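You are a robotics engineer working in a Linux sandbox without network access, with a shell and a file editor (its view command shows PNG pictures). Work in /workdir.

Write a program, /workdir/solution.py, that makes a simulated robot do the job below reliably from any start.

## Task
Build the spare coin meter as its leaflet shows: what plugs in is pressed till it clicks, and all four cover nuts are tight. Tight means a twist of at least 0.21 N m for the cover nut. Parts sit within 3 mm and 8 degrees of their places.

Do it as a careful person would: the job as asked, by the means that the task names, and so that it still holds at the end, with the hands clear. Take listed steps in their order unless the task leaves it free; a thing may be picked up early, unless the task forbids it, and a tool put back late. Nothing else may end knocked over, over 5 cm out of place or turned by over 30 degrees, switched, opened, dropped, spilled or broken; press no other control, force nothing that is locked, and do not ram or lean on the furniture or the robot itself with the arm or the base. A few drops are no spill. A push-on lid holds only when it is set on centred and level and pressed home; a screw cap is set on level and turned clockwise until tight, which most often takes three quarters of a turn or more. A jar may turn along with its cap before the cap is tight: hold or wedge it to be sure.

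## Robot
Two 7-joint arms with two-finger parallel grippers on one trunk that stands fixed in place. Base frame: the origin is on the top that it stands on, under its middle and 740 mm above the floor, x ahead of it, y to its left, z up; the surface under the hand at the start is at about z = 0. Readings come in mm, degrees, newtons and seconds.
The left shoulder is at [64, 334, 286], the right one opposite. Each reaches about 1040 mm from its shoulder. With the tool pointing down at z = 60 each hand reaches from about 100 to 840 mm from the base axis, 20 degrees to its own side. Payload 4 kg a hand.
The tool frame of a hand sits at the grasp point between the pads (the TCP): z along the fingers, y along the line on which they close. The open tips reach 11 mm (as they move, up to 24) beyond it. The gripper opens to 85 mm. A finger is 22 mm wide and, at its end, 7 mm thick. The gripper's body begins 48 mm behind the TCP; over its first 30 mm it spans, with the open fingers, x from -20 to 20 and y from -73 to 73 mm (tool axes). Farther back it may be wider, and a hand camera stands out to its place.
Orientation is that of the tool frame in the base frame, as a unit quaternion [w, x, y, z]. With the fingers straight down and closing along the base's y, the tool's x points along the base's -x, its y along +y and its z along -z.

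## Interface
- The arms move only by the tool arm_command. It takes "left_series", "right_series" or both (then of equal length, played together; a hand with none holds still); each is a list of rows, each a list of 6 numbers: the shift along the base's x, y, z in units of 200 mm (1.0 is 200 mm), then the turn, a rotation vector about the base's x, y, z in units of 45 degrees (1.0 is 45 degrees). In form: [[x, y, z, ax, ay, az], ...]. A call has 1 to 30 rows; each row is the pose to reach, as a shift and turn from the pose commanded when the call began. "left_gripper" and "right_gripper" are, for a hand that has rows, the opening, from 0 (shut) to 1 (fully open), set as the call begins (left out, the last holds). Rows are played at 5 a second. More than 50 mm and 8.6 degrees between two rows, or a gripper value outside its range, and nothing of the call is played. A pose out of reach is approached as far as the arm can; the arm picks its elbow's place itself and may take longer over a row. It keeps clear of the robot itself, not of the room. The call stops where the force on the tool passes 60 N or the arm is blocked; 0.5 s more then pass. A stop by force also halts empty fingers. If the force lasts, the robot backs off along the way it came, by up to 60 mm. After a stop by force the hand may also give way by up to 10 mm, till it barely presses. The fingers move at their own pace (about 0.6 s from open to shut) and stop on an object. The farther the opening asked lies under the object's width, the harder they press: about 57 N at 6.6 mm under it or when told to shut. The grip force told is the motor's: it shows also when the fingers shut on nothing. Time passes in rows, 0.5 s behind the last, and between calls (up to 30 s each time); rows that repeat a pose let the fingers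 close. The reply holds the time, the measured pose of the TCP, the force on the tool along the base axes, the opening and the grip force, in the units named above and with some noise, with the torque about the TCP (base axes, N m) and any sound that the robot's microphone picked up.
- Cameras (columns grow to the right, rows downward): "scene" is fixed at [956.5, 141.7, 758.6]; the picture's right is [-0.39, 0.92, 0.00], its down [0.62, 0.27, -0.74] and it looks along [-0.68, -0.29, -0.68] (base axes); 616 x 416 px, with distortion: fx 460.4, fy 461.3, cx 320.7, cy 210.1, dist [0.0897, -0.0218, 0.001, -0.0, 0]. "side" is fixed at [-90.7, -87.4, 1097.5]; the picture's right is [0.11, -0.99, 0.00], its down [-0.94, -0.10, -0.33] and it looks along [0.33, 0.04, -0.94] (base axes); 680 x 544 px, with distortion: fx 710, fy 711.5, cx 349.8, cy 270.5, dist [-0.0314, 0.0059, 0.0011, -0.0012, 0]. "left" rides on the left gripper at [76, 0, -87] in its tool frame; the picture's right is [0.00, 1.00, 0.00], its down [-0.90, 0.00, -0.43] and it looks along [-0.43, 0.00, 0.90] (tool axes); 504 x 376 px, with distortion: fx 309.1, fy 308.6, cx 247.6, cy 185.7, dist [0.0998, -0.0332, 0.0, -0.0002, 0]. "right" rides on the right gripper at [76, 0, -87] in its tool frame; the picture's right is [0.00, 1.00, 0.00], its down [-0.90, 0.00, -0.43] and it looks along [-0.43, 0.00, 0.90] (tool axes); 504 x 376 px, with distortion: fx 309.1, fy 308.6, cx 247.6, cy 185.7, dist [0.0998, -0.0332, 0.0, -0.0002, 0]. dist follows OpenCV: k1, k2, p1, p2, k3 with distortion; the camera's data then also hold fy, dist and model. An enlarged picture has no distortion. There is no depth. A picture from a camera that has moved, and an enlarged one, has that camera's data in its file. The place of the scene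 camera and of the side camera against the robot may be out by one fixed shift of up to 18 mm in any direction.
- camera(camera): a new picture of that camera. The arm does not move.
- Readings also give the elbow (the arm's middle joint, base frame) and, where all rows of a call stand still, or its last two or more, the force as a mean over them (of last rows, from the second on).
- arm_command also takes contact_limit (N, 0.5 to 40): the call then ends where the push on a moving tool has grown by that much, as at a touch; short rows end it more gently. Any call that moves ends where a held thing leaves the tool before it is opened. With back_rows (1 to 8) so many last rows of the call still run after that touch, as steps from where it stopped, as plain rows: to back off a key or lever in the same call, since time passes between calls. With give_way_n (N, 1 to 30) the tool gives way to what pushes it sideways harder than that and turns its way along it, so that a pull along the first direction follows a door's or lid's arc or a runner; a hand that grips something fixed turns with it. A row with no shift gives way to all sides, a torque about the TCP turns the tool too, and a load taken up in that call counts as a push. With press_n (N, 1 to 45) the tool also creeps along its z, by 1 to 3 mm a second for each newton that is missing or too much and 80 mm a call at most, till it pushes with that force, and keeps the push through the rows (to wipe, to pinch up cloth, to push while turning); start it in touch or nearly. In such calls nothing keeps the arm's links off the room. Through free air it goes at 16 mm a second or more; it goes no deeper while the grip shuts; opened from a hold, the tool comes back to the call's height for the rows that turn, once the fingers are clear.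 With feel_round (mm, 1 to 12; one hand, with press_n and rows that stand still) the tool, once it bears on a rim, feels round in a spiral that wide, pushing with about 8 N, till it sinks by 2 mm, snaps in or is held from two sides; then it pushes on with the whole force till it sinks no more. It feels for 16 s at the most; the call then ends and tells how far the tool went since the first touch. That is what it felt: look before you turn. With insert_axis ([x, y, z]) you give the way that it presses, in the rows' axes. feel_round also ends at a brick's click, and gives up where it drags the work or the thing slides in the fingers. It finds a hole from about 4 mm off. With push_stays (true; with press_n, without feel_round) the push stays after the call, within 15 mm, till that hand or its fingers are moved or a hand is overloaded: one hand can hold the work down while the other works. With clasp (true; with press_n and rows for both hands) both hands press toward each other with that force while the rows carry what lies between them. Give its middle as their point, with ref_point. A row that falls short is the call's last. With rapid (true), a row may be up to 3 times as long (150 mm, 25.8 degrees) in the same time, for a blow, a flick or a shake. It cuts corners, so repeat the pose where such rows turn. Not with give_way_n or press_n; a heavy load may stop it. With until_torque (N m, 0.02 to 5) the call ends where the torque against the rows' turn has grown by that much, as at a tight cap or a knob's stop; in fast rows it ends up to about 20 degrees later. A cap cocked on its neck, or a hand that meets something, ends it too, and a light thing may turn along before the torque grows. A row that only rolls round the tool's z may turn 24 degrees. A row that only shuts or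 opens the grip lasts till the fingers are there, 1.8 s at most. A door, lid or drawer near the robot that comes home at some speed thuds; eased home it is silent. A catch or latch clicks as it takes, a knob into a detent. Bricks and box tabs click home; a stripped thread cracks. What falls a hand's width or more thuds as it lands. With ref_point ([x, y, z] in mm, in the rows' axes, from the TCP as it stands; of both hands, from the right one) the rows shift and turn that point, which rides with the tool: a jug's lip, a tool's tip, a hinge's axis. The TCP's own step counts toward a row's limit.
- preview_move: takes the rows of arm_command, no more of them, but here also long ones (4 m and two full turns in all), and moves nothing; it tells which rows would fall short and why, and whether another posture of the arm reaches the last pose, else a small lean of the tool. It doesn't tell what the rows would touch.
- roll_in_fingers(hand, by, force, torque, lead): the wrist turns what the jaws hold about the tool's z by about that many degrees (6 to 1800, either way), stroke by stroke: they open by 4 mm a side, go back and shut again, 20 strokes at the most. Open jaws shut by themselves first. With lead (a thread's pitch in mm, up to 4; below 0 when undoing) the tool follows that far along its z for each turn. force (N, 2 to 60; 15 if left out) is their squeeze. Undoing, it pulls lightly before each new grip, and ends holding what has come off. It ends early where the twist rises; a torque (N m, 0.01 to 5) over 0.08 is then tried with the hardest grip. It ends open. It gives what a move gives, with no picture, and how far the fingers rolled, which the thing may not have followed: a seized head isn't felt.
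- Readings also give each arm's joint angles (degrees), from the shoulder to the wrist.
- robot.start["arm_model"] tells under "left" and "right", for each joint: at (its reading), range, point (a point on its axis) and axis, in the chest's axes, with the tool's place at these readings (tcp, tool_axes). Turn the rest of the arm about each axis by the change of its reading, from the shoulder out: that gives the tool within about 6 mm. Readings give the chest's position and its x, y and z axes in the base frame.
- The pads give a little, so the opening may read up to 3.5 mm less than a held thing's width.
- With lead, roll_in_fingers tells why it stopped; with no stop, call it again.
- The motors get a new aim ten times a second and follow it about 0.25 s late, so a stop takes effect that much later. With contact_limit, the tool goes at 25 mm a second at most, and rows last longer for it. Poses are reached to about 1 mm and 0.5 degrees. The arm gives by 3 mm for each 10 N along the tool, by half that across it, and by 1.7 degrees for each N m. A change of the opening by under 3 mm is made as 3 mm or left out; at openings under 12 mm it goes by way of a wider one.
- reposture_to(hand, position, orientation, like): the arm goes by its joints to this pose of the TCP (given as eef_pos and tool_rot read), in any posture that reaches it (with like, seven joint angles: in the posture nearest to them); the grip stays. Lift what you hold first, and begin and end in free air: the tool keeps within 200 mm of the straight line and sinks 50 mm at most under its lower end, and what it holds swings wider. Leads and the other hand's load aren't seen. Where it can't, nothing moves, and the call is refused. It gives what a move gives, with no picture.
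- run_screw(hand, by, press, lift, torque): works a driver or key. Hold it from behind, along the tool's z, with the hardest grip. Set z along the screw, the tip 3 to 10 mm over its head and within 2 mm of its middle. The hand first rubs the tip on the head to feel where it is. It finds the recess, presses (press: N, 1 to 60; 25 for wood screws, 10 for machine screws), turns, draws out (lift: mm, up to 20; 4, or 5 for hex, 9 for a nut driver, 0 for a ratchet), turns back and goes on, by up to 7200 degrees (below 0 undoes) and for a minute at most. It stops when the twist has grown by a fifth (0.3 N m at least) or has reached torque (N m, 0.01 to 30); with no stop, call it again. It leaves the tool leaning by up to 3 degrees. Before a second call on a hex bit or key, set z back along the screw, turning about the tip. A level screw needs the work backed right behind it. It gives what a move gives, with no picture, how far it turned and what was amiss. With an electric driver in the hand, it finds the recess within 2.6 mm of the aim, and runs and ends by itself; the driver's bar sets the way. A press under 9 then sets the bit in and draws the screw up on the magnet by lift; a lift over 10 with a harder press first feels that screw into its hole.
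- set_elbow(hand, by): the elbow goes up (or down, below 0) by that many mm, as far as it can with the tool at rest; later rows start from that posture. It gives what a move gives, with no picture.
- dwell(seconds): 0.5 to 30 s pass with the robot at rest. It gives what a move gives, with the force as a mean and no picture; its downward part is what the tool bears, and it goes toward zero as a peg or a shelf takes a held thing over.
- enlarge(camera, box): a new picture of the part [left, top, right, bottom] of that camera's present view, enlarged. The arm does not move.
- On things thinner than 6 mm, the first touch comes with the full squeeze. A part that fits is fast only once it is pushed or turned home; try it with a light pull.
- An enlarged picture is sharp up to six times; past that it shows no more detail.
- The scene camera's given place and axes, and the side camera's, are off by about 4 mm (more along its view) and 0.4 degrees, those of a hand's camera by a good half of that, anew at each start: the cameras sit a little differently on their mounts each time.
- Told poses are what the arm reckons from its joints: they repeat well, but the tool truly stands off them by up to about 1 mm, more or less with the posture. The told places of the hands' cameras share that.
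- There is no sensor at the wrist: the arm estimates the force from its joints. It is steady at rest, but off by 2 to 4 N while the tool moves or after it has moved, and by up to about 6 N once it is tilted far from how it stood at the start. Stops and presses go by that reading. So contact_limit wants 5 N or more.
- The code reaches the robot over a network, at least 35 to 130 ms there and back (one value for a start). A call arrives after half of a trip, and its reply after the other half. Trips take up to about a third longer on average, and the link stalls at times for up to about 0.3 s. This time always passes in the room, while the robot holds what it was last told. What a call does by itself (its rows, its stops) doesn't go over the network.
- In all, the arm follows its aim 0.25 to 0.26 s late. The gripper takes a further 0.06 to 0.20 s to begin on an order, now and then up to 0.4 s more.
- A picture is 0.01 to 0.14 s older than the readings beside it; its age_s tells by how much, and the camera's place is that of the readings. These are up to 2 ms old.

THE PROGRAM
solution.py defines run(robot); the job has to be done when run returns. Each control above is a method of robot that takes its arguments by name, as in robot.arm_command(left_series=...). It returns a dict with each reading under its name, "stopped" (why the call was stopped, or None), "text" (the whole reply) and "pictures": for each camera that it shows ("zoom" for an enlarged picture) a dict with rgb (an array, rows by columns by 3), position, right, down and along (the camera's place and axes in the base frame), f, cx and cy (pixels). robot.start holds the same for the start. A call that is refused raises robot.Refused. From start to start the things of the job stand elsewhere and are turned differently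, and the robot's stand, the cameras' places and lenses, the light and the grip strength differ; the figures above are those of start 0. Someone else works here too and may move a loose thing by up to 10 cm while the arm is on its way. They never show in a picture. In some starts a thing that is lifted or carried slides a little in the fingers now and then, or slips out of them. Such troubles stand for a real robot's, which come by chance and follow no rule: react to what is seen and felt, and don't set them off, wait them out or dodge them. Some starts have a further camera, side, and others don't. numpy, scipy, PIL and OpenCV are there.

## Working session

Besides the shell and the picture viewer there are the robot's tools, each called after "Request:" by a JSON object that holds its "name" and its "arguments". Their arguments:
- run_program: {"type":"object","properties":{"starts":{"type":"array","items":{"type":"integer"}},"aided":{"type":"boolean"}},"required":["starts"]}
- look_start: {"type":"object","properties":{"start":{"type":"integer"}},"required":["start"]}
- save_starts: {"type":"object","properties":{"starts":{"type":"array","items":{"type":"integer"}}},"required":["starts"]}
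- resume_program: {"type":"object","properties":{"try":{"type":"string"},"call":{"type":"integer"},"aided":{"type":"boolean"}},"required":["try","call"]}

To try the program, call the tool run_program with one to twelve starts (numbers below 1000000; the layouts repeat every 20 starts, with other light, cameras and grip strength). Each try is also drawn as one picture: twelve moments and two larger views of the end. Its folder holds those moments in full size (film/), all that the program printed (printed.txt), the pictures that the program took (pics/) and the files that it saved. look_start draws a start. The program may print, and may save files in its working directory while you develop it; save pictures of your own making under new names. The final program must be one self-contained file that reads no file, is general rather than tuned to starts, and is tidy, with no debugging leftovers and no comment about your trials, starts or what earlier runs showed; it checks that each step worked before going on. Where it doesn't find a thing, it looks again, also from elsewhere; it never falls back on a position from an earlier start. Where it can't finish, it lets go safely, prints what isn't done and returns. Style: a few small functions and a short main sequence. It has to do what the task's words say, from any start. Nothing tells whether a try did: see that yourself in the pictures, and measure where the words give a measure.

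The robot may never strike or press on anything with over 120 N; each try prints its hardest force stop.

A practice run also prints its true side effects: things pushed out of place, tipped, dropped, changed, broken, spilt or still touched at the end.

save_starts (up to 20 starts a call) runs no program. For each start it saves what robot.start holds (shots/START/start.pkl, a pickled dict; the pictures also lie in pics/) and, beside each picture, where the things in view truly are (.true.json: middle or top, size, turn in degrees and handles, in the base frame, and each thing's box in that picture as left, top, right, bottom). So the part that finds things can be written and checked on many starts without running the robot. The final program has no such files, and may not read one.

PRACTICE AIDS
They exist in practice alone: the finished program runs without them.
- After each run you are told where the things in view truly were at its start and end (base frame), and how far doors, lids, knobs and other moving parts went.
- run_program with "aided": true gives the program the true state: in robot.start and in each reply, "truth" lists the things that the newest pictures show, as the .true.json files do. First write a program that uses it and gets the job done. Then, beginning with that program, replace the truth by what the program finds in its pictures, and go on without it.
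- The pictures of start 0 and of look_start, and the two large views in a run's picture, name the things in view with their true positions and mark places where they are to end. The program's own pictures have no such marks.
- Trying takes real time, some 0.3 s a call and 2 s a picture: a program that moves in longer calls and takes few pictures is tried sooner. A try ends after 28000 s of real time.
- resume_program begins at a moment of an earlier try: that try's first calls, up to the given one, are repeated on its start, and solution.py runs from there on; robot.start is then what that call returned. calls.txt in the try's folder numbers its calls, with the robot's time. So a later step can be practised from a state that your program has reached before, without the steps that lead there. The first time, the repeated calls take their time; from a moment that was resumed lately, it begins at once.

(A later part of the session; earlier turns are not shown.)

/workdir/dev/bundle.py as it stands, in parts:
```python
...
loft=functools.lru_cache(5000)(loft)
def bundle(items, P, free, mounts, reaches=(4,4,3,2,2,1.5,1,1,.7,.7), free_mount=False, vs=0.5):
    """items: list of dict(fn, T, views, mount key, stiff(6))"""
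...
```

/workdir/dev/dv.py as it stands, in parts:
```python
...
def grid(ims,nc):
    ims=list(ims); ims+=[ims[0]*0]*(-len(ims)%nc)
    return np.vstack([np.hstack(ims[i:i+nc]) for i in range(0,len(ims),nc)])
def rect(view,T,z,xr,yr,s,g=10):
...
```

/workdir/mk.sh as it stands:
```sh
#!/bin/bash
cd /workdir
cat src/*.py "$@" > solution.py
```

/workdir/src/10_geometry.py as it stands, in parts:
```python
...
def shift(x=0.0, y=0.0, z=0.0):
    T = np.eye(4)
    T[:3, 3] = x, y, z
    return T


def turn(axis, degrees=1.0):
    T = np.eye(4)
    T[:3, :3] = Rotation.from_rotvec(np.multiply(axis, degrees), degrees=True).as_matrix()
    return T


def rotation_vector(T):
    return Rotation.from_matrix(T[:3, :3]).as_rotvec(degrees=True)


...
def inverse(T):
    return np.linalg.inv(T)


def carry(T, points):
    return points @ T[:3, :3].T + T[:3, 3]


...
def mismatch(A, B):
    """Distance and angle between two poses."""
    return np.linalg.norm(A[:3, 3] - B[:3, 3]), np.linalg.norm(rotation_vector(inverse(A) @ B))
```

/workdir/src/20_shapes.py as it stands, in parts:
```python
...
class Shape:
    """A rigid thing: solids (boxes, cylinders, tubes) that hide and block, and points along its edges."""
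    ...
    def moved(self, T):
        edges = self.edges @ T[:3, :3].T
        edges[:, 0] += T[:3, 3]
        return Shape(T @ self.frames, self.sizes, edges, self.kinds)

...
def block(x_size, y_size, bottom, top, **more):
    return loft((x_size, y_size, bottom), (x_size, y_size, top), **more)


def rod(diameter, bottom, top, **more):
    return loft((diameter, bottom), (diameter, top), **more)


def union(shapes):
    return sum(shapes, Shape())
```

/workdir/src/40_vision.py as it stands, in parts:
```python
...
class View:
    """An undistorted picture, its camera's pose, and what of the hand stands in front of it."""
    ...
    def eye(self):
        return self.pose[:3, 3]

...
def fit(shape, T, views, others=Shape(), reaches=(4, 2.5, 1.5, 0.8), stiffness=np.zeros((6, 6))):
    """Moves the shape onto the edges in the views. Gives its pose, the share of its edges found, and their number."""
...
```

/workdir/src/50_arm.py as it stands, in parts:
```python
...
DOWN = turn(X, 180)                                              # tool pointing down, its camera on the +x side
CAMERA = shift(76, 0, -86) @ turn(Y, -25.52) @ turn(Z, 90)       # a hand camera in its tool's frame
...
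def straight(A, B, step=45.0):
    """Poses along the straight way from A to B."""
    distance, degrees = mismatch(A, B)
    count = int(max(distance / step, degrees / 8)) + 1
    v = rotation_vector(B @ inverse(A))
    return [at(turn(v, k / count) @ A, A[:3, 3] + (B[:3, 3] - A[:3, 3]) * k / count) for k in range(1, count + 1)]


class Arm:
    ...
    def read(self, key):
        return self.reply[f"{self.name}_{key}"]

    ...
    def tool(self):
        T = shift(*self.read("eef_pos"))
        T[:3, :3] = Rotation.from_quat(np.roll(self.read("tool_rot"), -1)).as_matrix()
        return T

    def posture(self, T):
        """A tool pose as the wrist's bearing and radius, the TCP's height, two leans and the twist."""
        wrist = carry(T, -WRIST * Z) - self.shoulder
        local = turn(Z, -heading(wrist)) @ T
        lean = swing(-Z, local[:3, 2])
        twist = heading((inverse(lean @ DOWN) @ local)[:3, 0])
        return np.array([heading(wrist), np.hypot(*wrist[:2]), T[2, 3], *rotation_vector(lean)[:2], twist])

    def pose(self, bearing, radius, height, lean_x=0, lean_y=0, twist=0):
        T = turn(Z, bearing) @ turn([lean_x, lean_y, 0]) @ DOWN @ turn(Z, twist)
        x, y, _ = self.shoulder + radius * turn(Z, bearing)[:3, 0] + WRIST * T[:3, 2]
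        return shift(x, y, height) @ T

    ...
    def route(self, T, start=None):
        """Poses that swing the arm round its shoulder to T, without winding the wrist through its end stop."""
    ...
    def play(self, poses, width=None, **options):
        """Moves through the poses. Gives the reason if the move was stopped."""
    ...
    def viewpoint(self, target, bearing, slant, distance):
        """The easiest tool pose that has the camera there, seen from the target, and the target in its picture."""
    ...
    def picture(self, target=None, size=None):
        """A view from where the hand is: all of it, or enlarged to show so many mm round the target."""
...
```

View /workdir/dev/m.png

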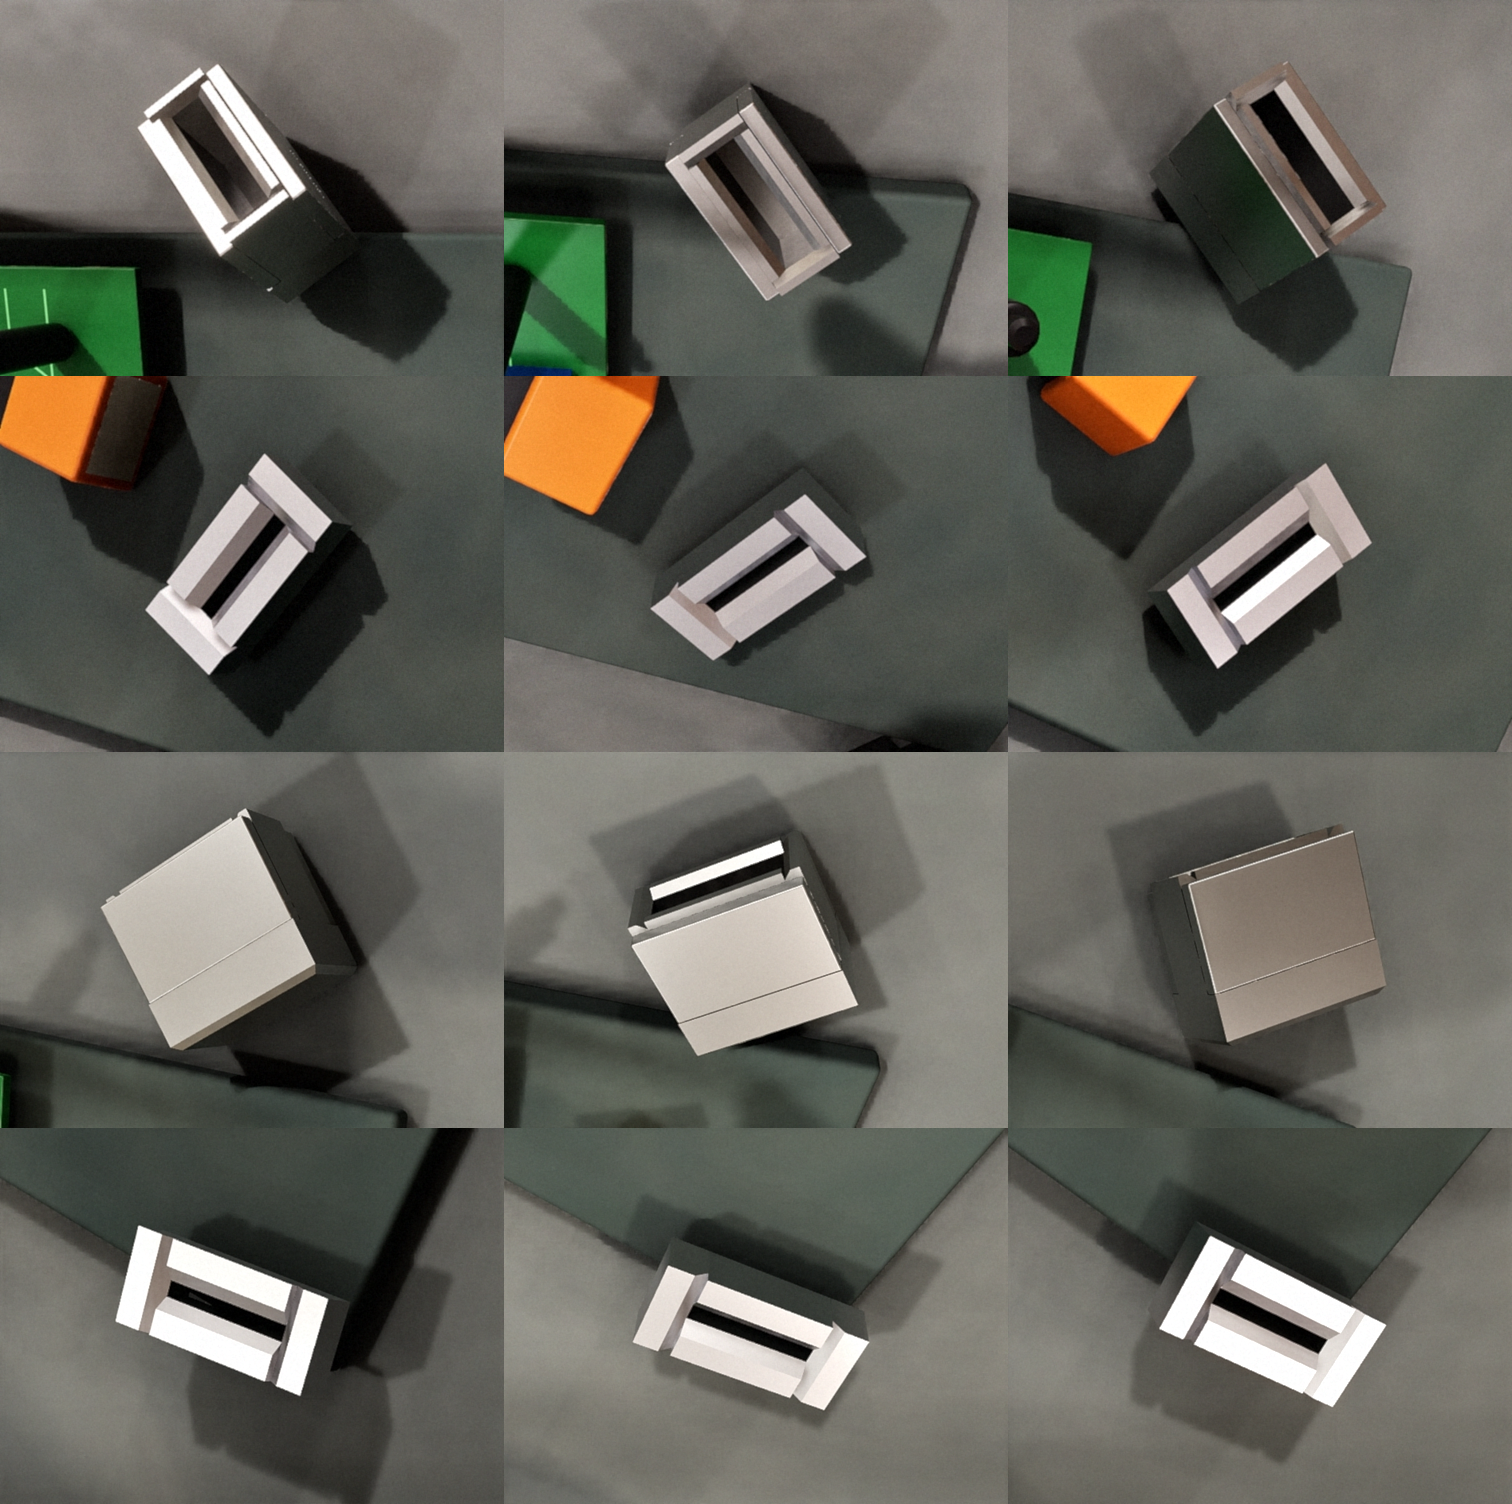

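View /workdir/dev/m2.png

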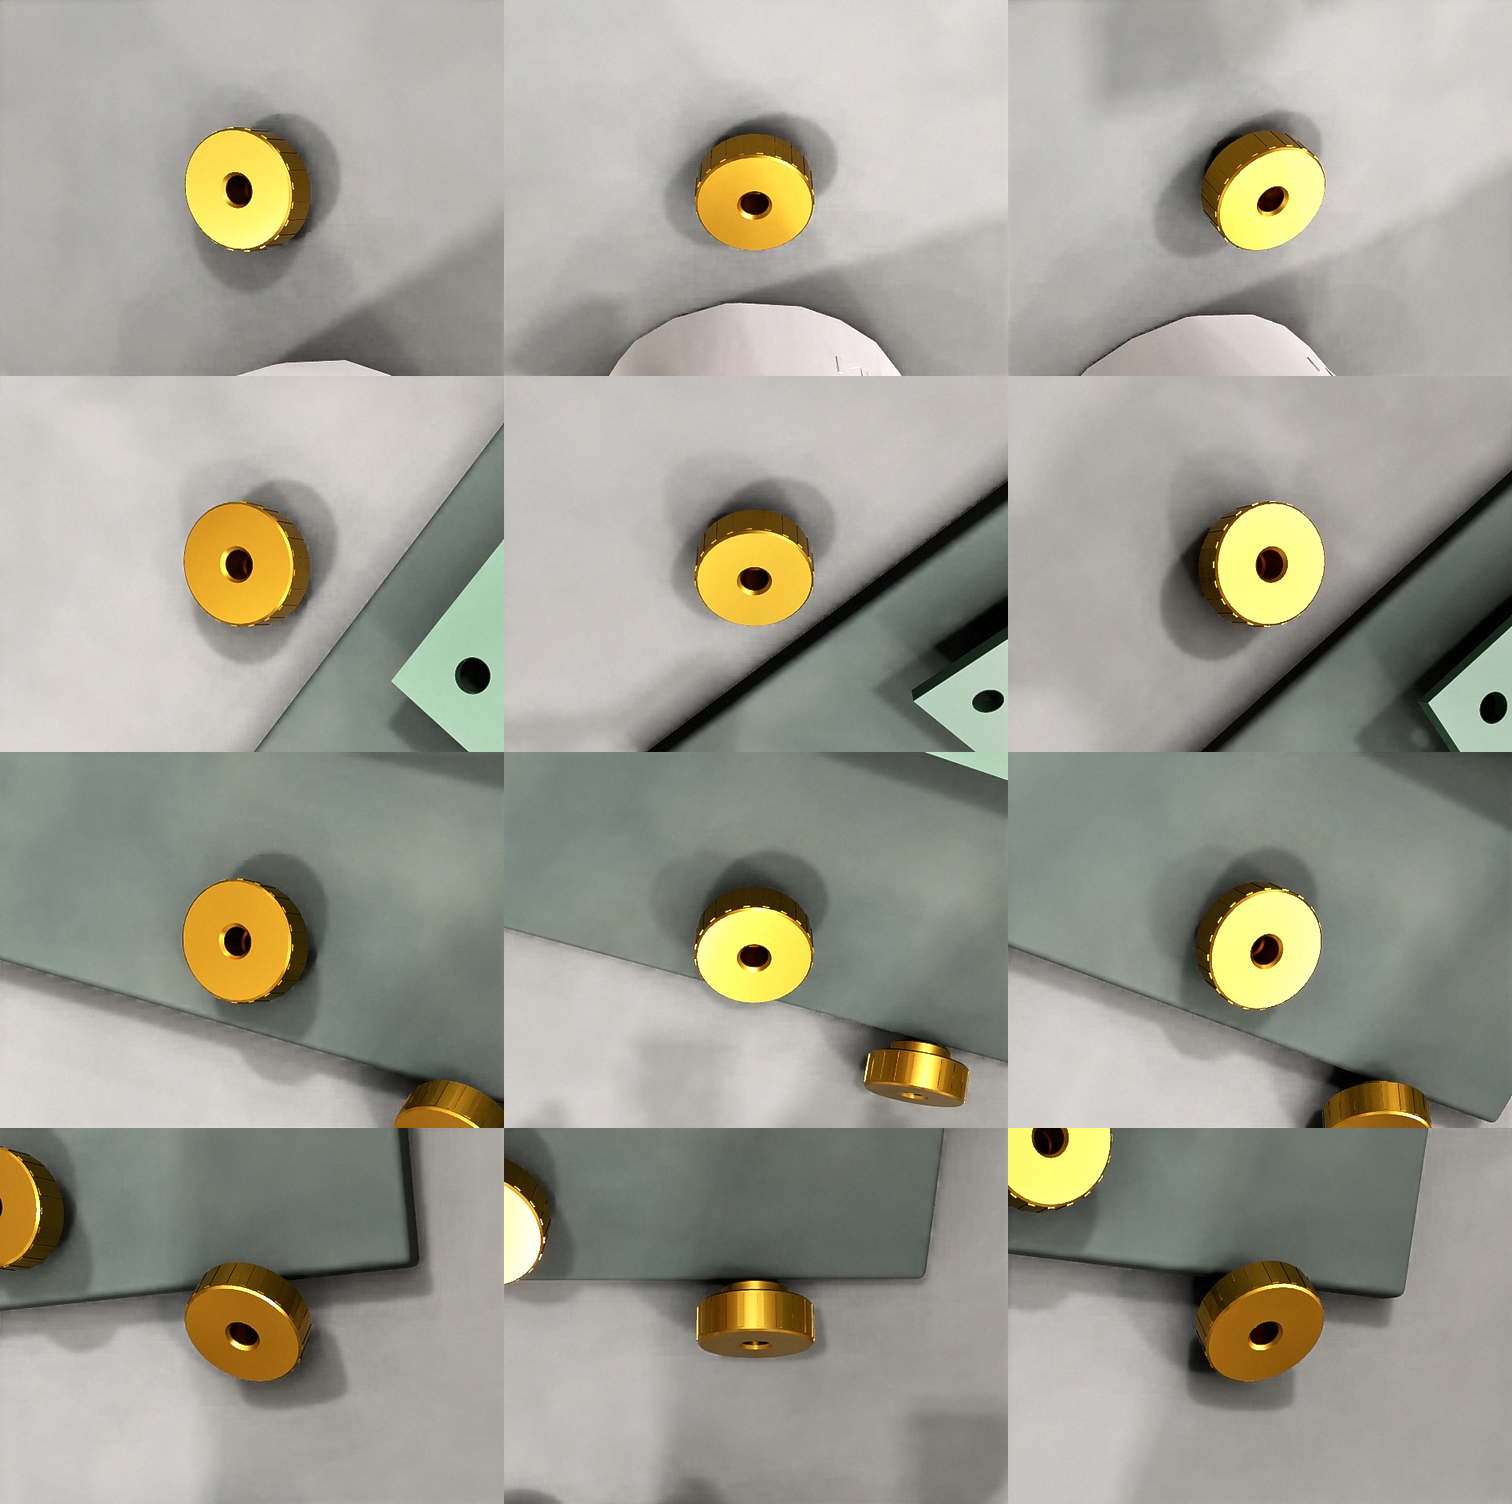

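```bash
cd /workdir && cat > dev/f1.py <<'E'
exec(open('/workdir/dev/dv.py').read())
mounts=pickle.load(open('dev/g4.pkl','rb'))[1]
for k,m in mounts.items(): print(k,m[:3,3],rotation_vector(m))
ims=[]
for s in (2,3):
    d=pickle.load(open(f'runs/010_start{s}/data.pkl','rb'))
    for h in ('left','right'):
        for i,p in enumerate(d['finger'+h]):
            v=View(p,mounts[f'{s}{h[0]}'],Shape())
            T=p['tool'].copy()
            F=T@np.array([[0,0,1,0],[1,0,0,0],[0,1,0,0],[0,0,0,1.]])
            print(p['width'], (inverse(T)@v.told)[:3,3])
            ims.append(rect(v,F,11,(-58,-38) if i==0 else (38,58),(-34,16),10,g=2))
cv2.imwrite('dev/m.png',grid(ims,8))
E
python3 dev/f1.py
```

```text
2l [ 0.79 -0.34 -2.33] [ 0.08 -0.06 -0.31]
2r [-0.39 -0.98 -2.49] [-0.08  0.2   0.03]
3l [ 0.23 -1.04 -1.9 ] [-0.07  0.07 -0.03]
3r [ 1.85 -1.35  8.18] [-0.06 -0.02 -0.16]
85.1 [ 75.8   -0.33 -86.3 ]
85.1 [ 75.8   -0.23 -86.3 ]
85.1 [ 75.2   -0.62 -85.9 ]
85.1 [ 75.2   -0.42 -85.9 ]
85.2 [ 76.    -0.69 -86.4 ]
85.2 [ 76.01  -0.99 -86.4 ]
85.2 [ 75.16  -0.73 -85.8 ]
85.2 [ 75.26  -0.73 -85.8 ]
```

View /workdir/dev/m.png

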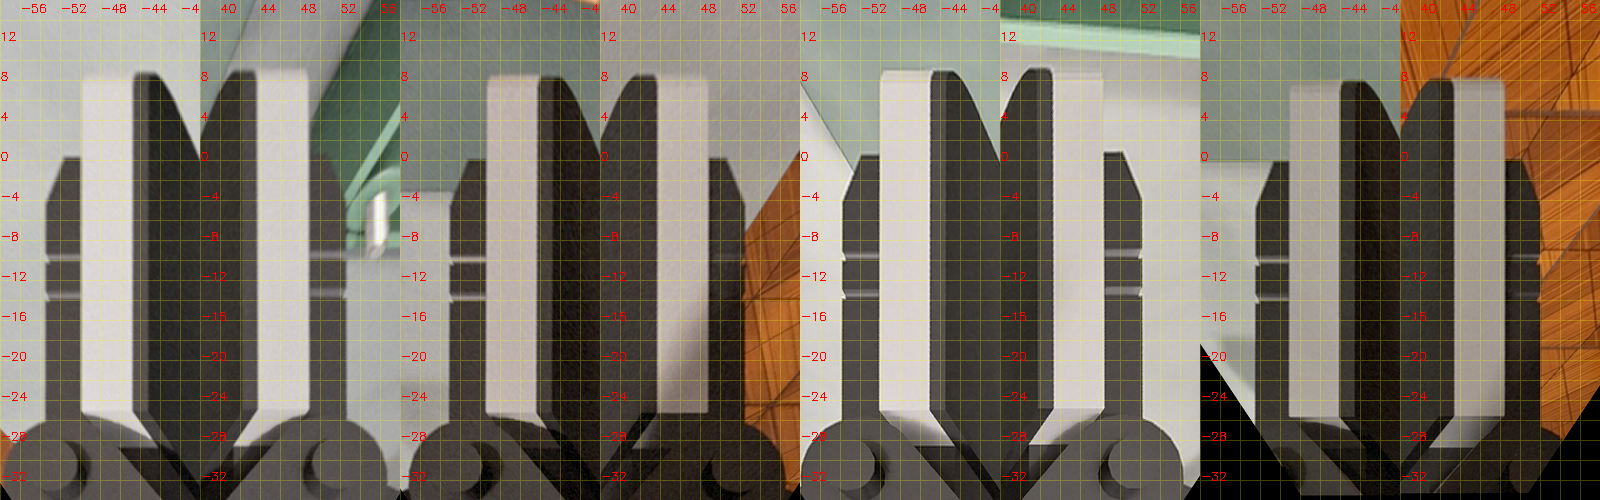

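```bash
cd /workdir
python3 - <<'E'
import pickle,numpy as np
d=pickle.load(open('shots/0/start.pkl','rb'))
for h in ('left','right'):
    m=d['arm_model'][h]
    print({k:v for k,v in m.items() if k!='joints'})
    for j in m.get('joints',[]): print(j)
E
cat > dev/f2.py <<'E'
exec(open('/workdir/dev/bundle.py').read())
mounts=pickle.load(open('dev/g4.pkl','rb'))[1]
F=np.array([[0,0,1,0],[1,0,0,0],[0,1,0,0],[0,0,0,1.]])
def fingers(p):
    return union(loft((p.yo-p.yi,p.z1-p.z0,0),x=s*(p.yo+p.yi)/2,y=(p.z0+p.z1)/2,step=1) for s in (-1,1)).moved(F@shift(z=11))
for s in (2,3):
    d=pickle.load(open(f'runs/010_start{s}/data.pkl','rb'))
    for h in ('left','right'):
        vs=[View(p,mounts[f'{s}{h[0]}'],Shape()) for p in d['finger'+h]]
        for v in vs: v.told=CAMERA.copy()
        it=dict(fn=fingers,T=np.eye(4),views=vs,m='m',stiff=[1e6,1e6,1e6,1e6,0,1e6])
        bundle([it],dict(yi=44.6,yo=49.7,z0=-25.3,z1=8.5),['yi','yo','z0','z1'],{'m':mounts[f'{s}{h[0]}'].copy()},reaches=(1.5,1,1,.5,.5,.3),vs=.01)
# told camera in tool at rest
for n in range(0,20,4):
    d=pickle.load(open(f'shots/{n}/start.pkl','rb'))
    for h in ('left','right'):
        class Rb: start=d
        a=Arm(Rb,h); v=View(d['pictures'][h],np.eye(4),Shape()); E=inverse(a.tool@CAMERA)@v.told
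        print(n,h,(inverse(a.tool)@v.told)[:3,3],rotation_vector(E),d[h+'_width'])
E
python3 dev/f2.py
```

```text
{'at': [45.17, 24.35, -3.48, 84.89, 1.57, 70.81, 130.99], 'range': [[-175.0, 175.0], [-126.0, 126.0], [-175.0, 175.0], [2.0, 145.0], [-175.0, 175.0], [-117.0, 117.0], [-175.0, 175.0]], 'point': [[60.0, 330.0, -128.3], [63.8, 333.8, 0.0], [129.5, 276.8, 191.7], [185.9, 211.0, 383.5], [310.7, 58.6, 315.1], [376.4, -16.9, 280.3], [376.4, -16.9, 112.9]], 'axis': [[0.0, 0.0, -1.0], [0.7092, 0.705, 0.0], [0.2907, -0.2924, 0.911], [0.7469, 0.6645, -0.025], [0.6216, -0.711, -0.3288], [0.7531, 0.658, 0.0009], [0.0006, 0.0007, -1.0]], 'slides': [False, False, False, False, False, False, False], 'tcp': [376.5, -16.8, -29.2], 'tool_axes': [[-1.0, -0.0027, -0.0006], [-0.0027, 1.0, 0.0007], [0.0006, 0.0007, -1.0]]}
{'at': [-3.12, 20.89, 41.29, 79.69, -13.67, 84.41, -136.19], 'range': [[-175.0, 175.0], [-126.0, 126.0], [-175.0, 175.0], [2.0, 145.0], [-175.0, 175.0], [-117.0, 117.0], [-175.0, 175.0]], 'point': [[60.0, -330.0, -128.3], [59.7, -335.4, 0.0], [134.3, -345.8, 196.6], [213.3, -345.3, 391.6], [367.2, -484.5, 370.1], [443.4, -557.4, 359.9], [443.6, -557.4, 192.4]], 'axis': [[0.0, 0.0, 1.0], [0.0545, 0.9985, 0.0], [-0.356, 0.0194, -0.9343], [0.6566, 0.7166, -0.2353], [-0.718, 0.6894, 0.0963], [0.6926, 0.7213, -0.0001], [-0.0008, 0.0008, 1.0]], 'slides': [False, False, False, False, False, False, False], 'tcp': [443.7, -557.5, 50.4], 'tool_axes': [[-1.0, 0.0005, -0.0008], [0.0005, 1.0, -0.0008], [0.0008, -0.0008, -1.0]]}
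yi=44.33, yo=49.53, z0=-25.13?, z1=9.61?
fingers [0.   0.02 0.  ] [-0. -0. -0.] 0.86
view shifts rms [0. 0. 0.]
yi=44.36, yo=49.52, z0=-24.71, z1=9.34?
fingers [ 0.   -0.05  0.  ] [-0. -0.  0.] 0.96
view shifts rms [0. 0. 0.]
yi=44.39, yo=49.48, z0=-24.52?, z1=9.06?
fingers [0.   0.16 0.  ] [ 0. -0.  0.] 0.89
view shifts rms [0. 0. 0.]
yi=44.29, yo=49.41, z0=-25.14, z1=9.09?
fingers [0.   0.21 0.  ] [ 0. -0. -0.] 0.94
view shifts rms [0. 0. 0.]
0 left [ 75.8   0.7 -86.6] [0.   0.03 0.03] 85.3
0 right [ 76.5   0.5 -86.1] [-0.   -0.03 -0.03] 85.3
4 left [ 75.8   -0.45 -86.7 ] [0.   0.01 0.03] 85.2
4 right [ 75.6  -0.9 -86.3] [ 0.03  0.06 -0.05] 85.2
8 left [ 75.2    0.35 -86.4 ] [ 0.06 -0.05 -0.06] 85.0
8 right [ 75.5   0.8 -85.6] [ 0.11 -0.03 -0.05] 85.0
12 left [ 74.9   0.4 -86.1] [ 0.09 -0.09 -0.06] 85.1
12 right [ 75.54   1.01 -85.4 ] [ 0.05 -0.01  0.04] 85.1
16 left [ 75.4   0.1 -86.4] [ 0.04 -0.04 -0.07] 85.3
16 right [ 75.4   0.8 -86.3] [-0.   -0.07 -0.07] 85.3
```

```bash
cd /workdir && cat > dev/f3.py <<'E'
exec(open('/workdir/dev/dv.py').read())
for s in (2,3):
    d=pickle.load(open(f'runs/010_start{s}/data.pkl','rb'))
    for k,ps in d.items():
        if k=='truth': continue
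        for p in ps:
            if p['hand']!='right': continue
            v=View(p,np.eye(4),Shape()); T=p['tool']; E=v.told@inverse(CAMERA)
            print(s,str(k)[:14].ljust(14),T[:3,3].round(),'base',(E-T)[:3,3],'tool',(inverse(T)@E)[:3,3],rotation_vector(E@inverse(T)))
E
python3 dev/f3.py | head -75; cat runs/010_start2/calls.txt | head -8 | cut -c1-300
```

```text
2 surveyright    [293. -52. 301.] base [-0.74  0.47 -0.37] tool [-0.19 -0.87  0.34] [ 0.07  0.01 -0.06]
2 surveyright    [ 382. -214.  300.] base [-1.15  0.64 -0.27] tool [-0.9  -0.99  0.09] [ 0.04 -0.07  0.05]
2 surveyright    [ 377. -386.  301.] base [-0.82  0.96  0.01] tool [-0.95 -0.8  -0.2 ] [ 0.04 -0.06 -0.03]
2 surveyright    [ 227. -567.  280.] base [-0.67  0.82 -0.37] tool [-1.04  0.08  0.41] [-0.02 -0.04  0.01]
2 surveyright    [ 319. -330.  280.] base [-0.4   0.81 -0.15] tool [-0.39 -0.81  0.17] [ 0.1  -0.   -0.11]
2 surveyright    [205. -80. 280.] base [-0.61  0.49 -0.06] tool [ 0.12 -0.78  0.05] [ 0.02  0.03 -0.02]
2 surveyright    [ -2. -68. 280.] base [-0.58  0.42 -0.33] tool [ 0.56 -0.46  0.31] [ 0.04  0.01 -0.07]
2 fingerright    [ 391. -330.  250.] base [-0.71  0.42 -0.18] tool [-0.72 -0.42  0.18] [-0.07 -0.06  0.07]
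2 fingerright    [ 391. -330.  250.] base [-0.71  0.18 -0.18] tool [-0.71 -0.18  0.18] [-0.1  -0.06  0.07]
2 ('coin chute', [ 468. -368.  120.] base [-0.94  0.53 -0.32] tool [-1.02 -0.44  0.19] [ 0.07 -0.1   0.01]
2 ('coin chute', [ 564. -287.  138.] base [-0.77  0.51 -0.16] tool [-0.67 -0.58  0.32] [-0.03 -0.06 -0.08]
2 ('coin chute', [ 455. -224.  120.] base [-0.8   1.01 -0.28] tool [-0.6  -1.16 -0.16] [0.09 0.02 0.  ]
2 ('token box',  [ 339. -255.  124.] base [-1.06  0.6   0.09] tool [-0.72 -0.98 -0.02] [-0.01  0.03 -0.07]
2 ('token box',  [ 391. -140.  141.] base [-0.65  0.5  -0.16] tool [-0.28 -0.75  0.22] [ 0.03 -0.    0.01]
2 ('token box',  [ 267. -130.  125.] base [-1.08  0.95 -0.3 ] tool [-0.34 -1.43 -0.13] [ 0.04 -0.03  0.03]
2 ('relay', 290. [ 273. -328.  169.] base [-0.43  0.44  0.07] tool [-0.22 -0.58  0.03] [-0.01 -0.11 -0.05]
2 ('relay', 290. [ 320. -189.  133.] base [-0.86  1.03 -0.15] tool [-0.23 -1.32  0.19] [ 0.07 -0.01 -0.08]
2 ('relay', 290. [ 177. -152.  169.] base [-0.91  0.48 -0.33] tool [-0.51 -0.95 -0.03] [-0.   -0.02 -0.01]
2 ('timer module [ 292. -162.  111.] base [-0.85  0.18 -0.25] tool [-0.55 -0.65  0.3 ] [ 0.12 -0.1  -0.06]
2 ('timer module [300. -38. 127.] base [-0.85  0.78  0.39] tool [-0.02 -1.15 -0.4 ] [ 0.12 -0.06 -0.09]
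2 ('timer module [179. -71. 111.] base [-0.89  0.4   0.03] tool [-0.1  -0.92 -0.3 ] [-0.    0.01 -0.07]
2 ('display modu [ 113. -441.  182.] base [-0.99  0.51 -0.33] tool [-1.12 -0.31  0.15] [ 0.11 -0.    0.  ]
2 ('display modu [ 224. -335.  128.] base [-0.42  0.87  0.03] tool [-0.44 -0.86  0.07] [ 0.07 -0.05 -0.  ]
2 ('display modu [ 119. -223.  182.] base [-0.6   0.9  -0.34] tool [-0.56 -0.98 -0.03] [ 0.06 -0.06 -0.02]
2 ('meter fuse', [ 464. -180.  122.] base [-0.65  0.17 -0.28] tool [-0.58 -0.36  0.24] [ 0.09 -0.05 -0.06]
2 ('meter fuse', [508. -55. 121.] base [-0.69  0.28 -0.2 ] tool [-0.4  -0.6   0.29] [ 0.03 -0.06 -0.07]
2 ('meter fuse', [377. -41. 122.] base [-0.65  0.74 -0.25] tool [-0.08 -1.01 -0.03] [ 0.05 -0.01 -0.  ]
2 ('coin sensor' [ 287. -261.  148.] base [-0.51  0.3  -0.23] tool [-0.33 -0.47  0.28] [-0.03 -0.04 -0.08]
2 ('coin sensor' [ 311. -125.  129.] base [-0.75  0.61 -0.38] tool [-0.11 -0.94  0.41] [ 0.17 -0.03 -0.11]
2 ('coin sensor' [ 172. -121.  148.] base [-1.18  0.42 -0.61] tool [-0.61 -1.24  0.17] [ 0.1  -0.04 -0.1 ]
2 ('start button [ 218. -253.  174.] base [-0.64  0.41 -0.02] tool [-0.02 -0.73  0.21] [ 0.02 -0.07 -0.05]
2 ('start button [ 168. -108.  120.] base [-0.96  0.96 -0.04] tool [ 0.44 -1.28 -0.06] [ 0.02  0.07 -0.04]
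2 ('start button [  22. -158.  175.] base [-0.94  0.44 -0.44] tool [ 0.03 -1.11  0.18] [ 0.06 -0.05 -0.1 ]
2 ('coin mouthpi [ 228. -386.  184.] base [-0.7   0.39 -0.34] tool [-0.68 -0.45  0.31] [ 0.03 -0.03  0.05]
2 ('coin mouthpi [ 295. -246.  130.] base [-0.66  0.82 -0.17] tool [-0.3  -1.    0.24] [ 0.1   0.02 -0.07]
2 ('coin mouthpi [ 156. -180.  185.] base [-0.84  0.68 -0.31] tool [-0.49 -1.01 -0.06] [ 0.04 -0.1  -0.01]
3 surveyright    [294. -53. 301.] base [-0.85  0.57 -0.07] tool [-0.12 -1.01  0.04] [-0.07  0.1  -0.05]
3 surveyright    [ 381. -213.  300.] base [-1.01  0.59  0.07] tool [-0.72 -0.91 -0.22] [ 0.01  0.03 -0.07]
3 surveyright    [ 378. -386.  301.] base [-0.79  1.1  -0.08] tool [-0.97 -0.94 -0.12] [-0.01  0.06 -0.09]
3 surveyright    [ 226. -567.  280.] base [-0.5   0.74 -0.21] tool [-0.88 -0.02  0.25] [-0.11  0.1  -0.02]
3 surveyright    [ 320. -330.  280.] base [-0.46  0.82 -0.11] tool [-0.45 -0.82  0.12] [ 0.02  0.15 -0.14]
3 surveyright    [204. -79. 279.] base [-0.79  0.47  0.14] tool [ 0.01 -0.92 -0.13] [-0.01  0.16 -0.05]
3 surveyright    [ -2. -69. 280.] base [-0.2   0.4  -0.05] tool [ 0.44 -0.1   0.04] [-0.07  0.1  -0.06]
3 fingerright    [ 391. -328.  249.] base [-0.83  0.61 -0.2 ] tool [-0.83 -0.61  0.2 ] [-0.08 -0.01 -0.  ]
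3 fingerright    [ 391. -328.  249.] base [-0.74  0.61 -0.2 ] tool [-0.74 -0.61  0.2 ] [-0.08 -0.   -0.  ]
3 ('coin chute', [ 504. -302.  126.] base [-0.68  0.19  0.14] tool [-0.6  -0.33 -0.21] [-0.17 -0.02 -0.02]
3 ('coin chute', [ 586. -198.  124.] base [-0.79  0.76  0.1 ] tool [-0.59 -0.93  0.02] [0.02 0.04 0.03]
3 ('coin chute', [ 465. -143.  126.] base [-0.86  0.42 -0.08] tool [-0.64 -0.67 -0.25] [-0.03  0.09  0.02]
3 ('token box',  [ 359. -158.  124.] base [-0.78  0.15 -0.18] tool [-0.59 -0.53  0.18] [-0.1   0.14 -0.02]
3 ('token box',  [387. -36. 141.] base [-0.35  0.64  0.41] tool [ 0.08 -0.7  -0.44] [0.04 0.01 0.01]
3 ('token box',  [263. -50. 125.] base [-0.87  0.35 -0.14] tool [-0.32 -0.88 -0.15] [-0.06  0.12 -0.04]
3 ('relay', 297. [ 312. -124.  119.] base [-0.84  0.09 -0.23] tool [-0.58 -0.61  0.25] [-0.15  0.06 -0.03]
3 ('relay', 297. [318.   2. 136.] base [-0.68  0.66  0.45] tool [-0.   -0.94 -0.47] [ 0.01  0.04 -0.04]
3 ('relay', 297. [198. -35. 120.] base [-1.01  0.23 -0.14] tool [-0.32 -0.97 -0.19] [ 0.01  0.14 -0.01]
3 ('timer module [ 299. -194.  120.] base [-0.87  0.36  0.11] tool [-0.44 -0.84 -0.02] [-0.04  0.14 -0.09]
3 ('timer module [321. -72. 136.] base [-0.55  0.25  0.22] tool [-0.25 -0.56 -0.17] [-0.    0.11 -0.06]
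3 ('timer module [197. -91. 120.] base [-0.84  0.28 -0.04] tool [-0.29 -0.8  -0.24] [-0.08  0.15 -0.07]
3 ('display modu [ 290. -263.  133.] base [-0.65  0.09 -0.14] tool [-0.55 -0.37  0.11] [-0.09  0.13 -0.05]
3 ('display modu [ 326. -136.  132.] base [-0.48  0.94  0.14] tool [ 0.13 -1.05 -0.18] [-0.06  0.05  0.06]
3 ('display modu [ 194. -130.  134.] base [-0.92  0.54 -0.29] tool [-0.34 -1.05 -0.05] [-0.04 -0.01 -0.05]
3 ('meter fuse', [ 325. -311.  119.] base [-0.94  0.31 -0.04] tool [-0.84 -0.51 -0.04] [-0.03  0.05  0.05]
3 ('meter fuse', [ 397. -208.  136.] base [-0.5   0.74  0.32] tool [-0.29 -0.86 -0.26] [ 0.04  0.08 -0.07]
3 ('meter fuse', [ 276. -175.  118.] base [-1.07  0.31  0.  ] tool [-0.77 -0.7  -0.38] [-0.11  0.09 -0.01]
3 ('coin sensor' [ 426. -283.  112.] base [-1.03  0.38  0.02] tool [-0.91 -0.61 -0.09] [-0.08 -0.   -0.01]
3 ('coin sensor' [ 499. -180.  130.] base [-0.85  0.2   0.31] tool [-0.79 -0.46 -0.15] [ 0.02  0.06 -0.01]
3 ('coin sensor' [ 380. -146.  113.] base [-0.88  0.71  0.2 ] tool [-0.4  -0.92 -0.55] [-0.05  0.09  0.  ]
3 ('start button [ 234. -258.  174.] base [-0.28  0.24 -0.04] tool [-0.01 -0.35  0.13] [-0.08  0.09 -0.09]
3 ('start button [ 200. -108.  120.] base [-0.53  0.46  0.11] tool [ 0.08 -0.7  -0.14] [0.01 0.06 0.03]
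3 ('start button [  50. -142.  174.] base [-1.15  0.18 -0.12] tool [-0.32 -1.1  -0.25] [-0.14  0.14 -0.07]
3 ('coin mouthpi [ 211. -361.  184.] base [-0.89  0.26  0.  ] tool [-0.67 -0.64 -0.  ] [-0.12  0.09  0.07]
3 ('coin mouthpi [ 242. -209.  130.] base [-0.33  0.8   0.05] tool [ 0.15 -0.84 -0.08] [ 0.08  0.03 -0.03]
3 ('coin mouthpi [ 173. -181.  151.] base [-0.56  0.88  0.25] tool [ 0.02 -0.97 -0.45] [0.04 0.08 0.03]
1 6.6 s arm_command
2 7.4 s arm_command
3 11.6 s arm_command
4 11.6 s enlarge
5 13.4 s arm_command
6 13.5 s enlarge
7 15.2 s arm_command
8 15.3 s enlarge
```

```bash
cd /workdir
cat > src/30_parts.py <<'E'


# ---------------------------------------------------------------- the meter, as its leaflet shows it

def collar(x_size, y_size, wall, bottom, top, **more):
    inner = (x_size - 2 * wall, y_size - 2 * wall)
    return loft((x_size, y_size, bottom), (x_size, y_size, top), (*inner, top), (*inner, bottom), **more)


def module(body, plug, top):
    """A plug-in module: a body on a chamfered plug."""
    (a, b, height), (pa, pb, length) = body, plug
    return block(a, b, length, height, fillet=1.4) + loft((pa - 3, pb - 3, 0), (pa, pb, 1.5), (pa, pb, length)) + top


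STUDS = [(x, y) for x in (-87, 87) for y in (-97, 97)]
PINS = [(-68, -43), (68, -43), (-68, 43)]

SHAPES = {
    "case": union([
        collar(200, 220, 4, 0, 50, step=5), block(192, 212, 0, 5, step=5),
        *(rod(18, 5, 50, x=x, y=y, step=3) + rod(6, 50, 67, x=x, y=y, step=3) for x, y in STUDS),
        *(rod(9, 5, 14, x=x, y=y + 52) for x, y in PINS + [(68, 43)]), *(rod(4.5, 14, 22, x=x, y=y + 52) for x, y in PINS),
        collar(47.5, 31.5, 3, 5, 17, x=-50, y=-28, step=3), collar(29, 19, 4, 5, 15, x=22, y=-28, step=3),
        collar(117.5, 47.5, 3, 5, 15, y=-78, step=3)]),
    "board": union([
        block(150, 100, 0, 1.6, step=3), *(loft((6, 1.6), x=x, y=y) for x, y in PINS),
        collar(26.2, 32.2, 3.9, 1.6, 9.6, x=-48, y=-16), collar(34.2, 24.2, 3.9, 1.6, 9.6, x=48, y=-16),
        collar(50.2, 22.2, 3.9, 1.6, 9.6, y=32), loft((20, 1.6), (20, 9.6), (12.3, 9.6), (12.3, 1.6), x=-48, y=28),
        block(30, 26, 1.6, 25.4, y=-14), block(15, 29, 1.6, 26, y=-14, fillet=1.5),
        rod(10.4, 1.6, 40, x=50, y=30), rod(5.5, 40, 51, x=50, y=30)]),
    "cover": union([
        block(200, 220, 0, 3, step=5), *(loft((6.7, 3), x=x, y=y) for x, y in STUDS), loft((47, 17, 3), y=84),
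        loft((14, 3), x=50, y=82), loft((37.7, 14, 3), x=-50, y=-28), block(59, 13, 3, 22, y=4, fillet=1.5)]),
    "timer": module((32, 22, 30), (26, 16, 7), loft((26, 16, 30))),
    "relay": module((24, 30, 30), (18, 24, 7), loft((18, 24, 30))),
    "fuse": rod(18, 7, 27, fillet=1) + loft((9, 0), (12, 1.5), (12, 7)),
    "display": module((52, 22, 30), (42, 14, 7), loft((46, 16, 30))),
    "sensor": module((28, 16, 27), (20, 10, 9), block(24, 3.5, 27, 28.4)),
    "chute": loft((37, 21, 0), (40, 24, 1.5), (40, 24, 35)) + loft((38, 20, 35), (38, 20, 38), (34, 14, 38), (31, 9, 35)),
    "token box": collar(110, 40, 3, 0, 40) + block(6, 34, 3, 40) + block(104, 34, 0, 3),
    "nut": rod(16, 0, 4) + loft((27, 4), (27, 14), (8, 14), (6.5, 13), fillet=0.5),
    "mouthpiece": block(37, 13.5, 0, 7) + loft((48, 22, 7), (48, 22, 17), (36, 10, 17), (30, 4, 14)),
    "cap": rod(24, 0, 15, fillet=1.5),
}
E
cat > dev/e_m1.py <<'E'
import pickle, time
np.set_printoptions(precision=2, suppress=True, linewidth=200)
NAMES = {'spare meter case': 'case', 'circuit board': 'board', 'meter cover': 'cover', 'timer module': 'timer', 'relay': 'relay', 'meter fuse': 'fuse', 'display module': 'display', 'coin sensor': 'sensor', 'coin chute': 'chute', 'token box': 'token box', 'cover nut': 'nut', 'coin mouthpiece': 'mouthpiece', 'start button cap': 'cap'}
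FLAT = np.array([[0, 0, 1, 11], [1, 0, 0, 0], [0, 1, 0, 0], [0, 0, 0, 1.]])
STRIPS = union(loft((5.15, 34.1, 0), x=s * 46.92, y=-7.85, step=1) for s in (-1, 1)).moved(FLAT)
LOG = []
def say(arm, what):
    r = arm.reply
    print(what, '|', r['time_s'], arm.tool[:3, 3], 'F', arm.read('contact_force'), 'M', arm.read('moment'), 'w', arm.read('width'), arm.read('grasp_force'), 'stop:', r['stopped'], {k: v for k, v in r.items() if not k.startswith(('left', 'right', 'chest')) and k not in ('time_s', 'stopped', 'text', 'pictures', 'truth')})
    extra = [l for l in r['text'].split('\n') if not l.startswith(('left', 'right', 'chest', 'time_s'))]
    print('    ', extra)
def snap(arm, key, *a):
    v = arm.picture(*a)
    LOG.append((key, dict(rgb=v.rgb, f=v.f, cx=v.centre[0], cy=v.centre[1], right=v.told[:3,0], down=v.told[:3,1], along=v.told[:3,2], position=v.told[:3,3], tool=arm.tool, width=arm.read('width'), hand=arm.name, mount=arm.mount)))
    return v
def go(arm, T):
    s = arm.play(arm.route(T) + [T])
    d, g = mismatch(arm.tool, T)
    if s or d > 3 or g > 1.5: print('short', arm.name, s, round(d), round(g), arm.posture(T).round(), arm.read('joint angles'))
def fingers(arm):
    views = [snap(arm, 'finger', carry(arm.tool, np.array([0, side * 46, -5.])), 55) for side in (-1, 1)]
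    for v in views: v.pose, v.blind = CAMERA.copy(), Shape()
    best = max((fit(STRIPS, shift(*(CAMERA[:3, :3] @ d)), views, reaches=(1.5, 1, .5, .3), stiffness=np.diag([1e6] * 3 + [0] * 3)) for d in itertools.product((-2, 0, 2), (-2, 0, 2), (-8, -4, 0, 4, 8))), key=lambda f: f[1])
    arm.mount = inverse(CAMERA) @ inverse(best[0]) @ CAMERA
    print('mount', arm.name, arm.mount[:3, 3], best[1])
def truth(robot):
    out = {}
    for t in robot.start['truth']:
        n = NAMES.get(t['name'])
        if n: out.setdefault(n, []).append(shift(*t['centre']) @ turn(Z, t['yaw']) @ shift(z=-t['size'][2] / 2))
    return out
def look(arm, name, T, size, dist, others=Shape(), sides=((-90, 25), (0, 20), (90, 25))):
    P = carry(T, SHAPES[name].edges[:, 0].mean(0)); views = []
    for az, off in sides:
        go(arm, arm.viewpoint(P, az, off, dist))
        views.append(snap(arm, name, P, size))
    F, share, n = fit(SHAPES[name], T, views, others, reaches=(2, 1.5, 1, .7))
    print(name, F[:3, 3], rotation_vector(F), 'moved', (F - T)[:3, 3], round(share, 2), n)
    for v in views:
        G, s2, _ = fit(SHAPES[name], F, [v], others, reaches=(1, .7))
        print('     single', (G - F)[:3, 3], rotation_vector(G @ inverse(F)), round(s2, 2))
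    return F
def exact(arm, T, tries=4):
    for _ in range(tries):
        arm.play(straight(arm.tool, T) + [T])
        print('     err', (arm.tool - T)[:3, 3], rotation_vector(arm.tool @ inverse(T)))
        d, g = mismatch(arm.tool, T)
        if d < .5 and g < .2: break
def run(robot):
    L, R = Arm(robot, 'left'), Arm(robot, 'right')
    W = truth(robot)
    try:
        go(L, L.pose(60, 330, 300))
        go(R, R.pose(20, 330, 280))
        fingers(R)
        board = look(R, 'board', W['board'][0], 170, 260)
        case = look(R, 'case', W['case'][0], 290, 300)
        G = shift(0, -14, 23) @ turn(Z, 90) @ DOWN
        go(R, shift(z=60) @ board @ G)
        exact(R, shift(z=20) @ board @ G)
        R.play(straight(R.tool, board @ G), 50, contact_limit=10); say(R, 'down')
        R.play([R.tool] * 5, 0); say(R, 'shut')
        R.play(straight(R.tool, shift(z=100) @ R.tool, 15)); say(R, 'lift')
        v = snap(R, 'heldboard')
        tool = v.told @ inverse(CAMERA)
        F, share, n = fit(SHAPES['board'], tool @ inverse(G), [v], reaches=(3, 2, 1.5, 1, .7))
        H = inverse(F) @ tool
        print('held', (inverse(G) @ H)[:3, 3], rotation_vector(inverse(G) @ H), share)
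        seat = case @ shift(0, 52, 14)
        go(R, shift(z=90) @ seat @ H)
        snap(R, 'over')
        exact(R, shift(z=14) @ seat @ H)
        snap(R, 'over2')
        R.play(straight(R.tool, shift(z=-2) @ seat @ H, 3), contact_limit=8); say(R, 'touch'); print('     off', (R.tool - seat @ H)[:3, 3])
        snap(R, 'touch')
        R.play([R.tool] * 10, press_n=25); say(R, 'press'); print('     off', (R.tool - seat @ H)[:3, 3])
        R.play([R.tool] * 4, 50); say(R, 'open')
        go(R, shift(z=100) @ R.tool)
        F = look(R, 'board', seat, 170, 260, SHAPES['case'].moved(case))
        print('board in case', (inverse(case) @ F)[:3, 3], rotation_vector(inverse(case) @ F))
    finally:
        pickle.dump(LOG, open('log.pkl', 'wb'))
E
./mk.sh dev/e_m1.py && python3 -c "import solution"
```

```text
(no output)
```

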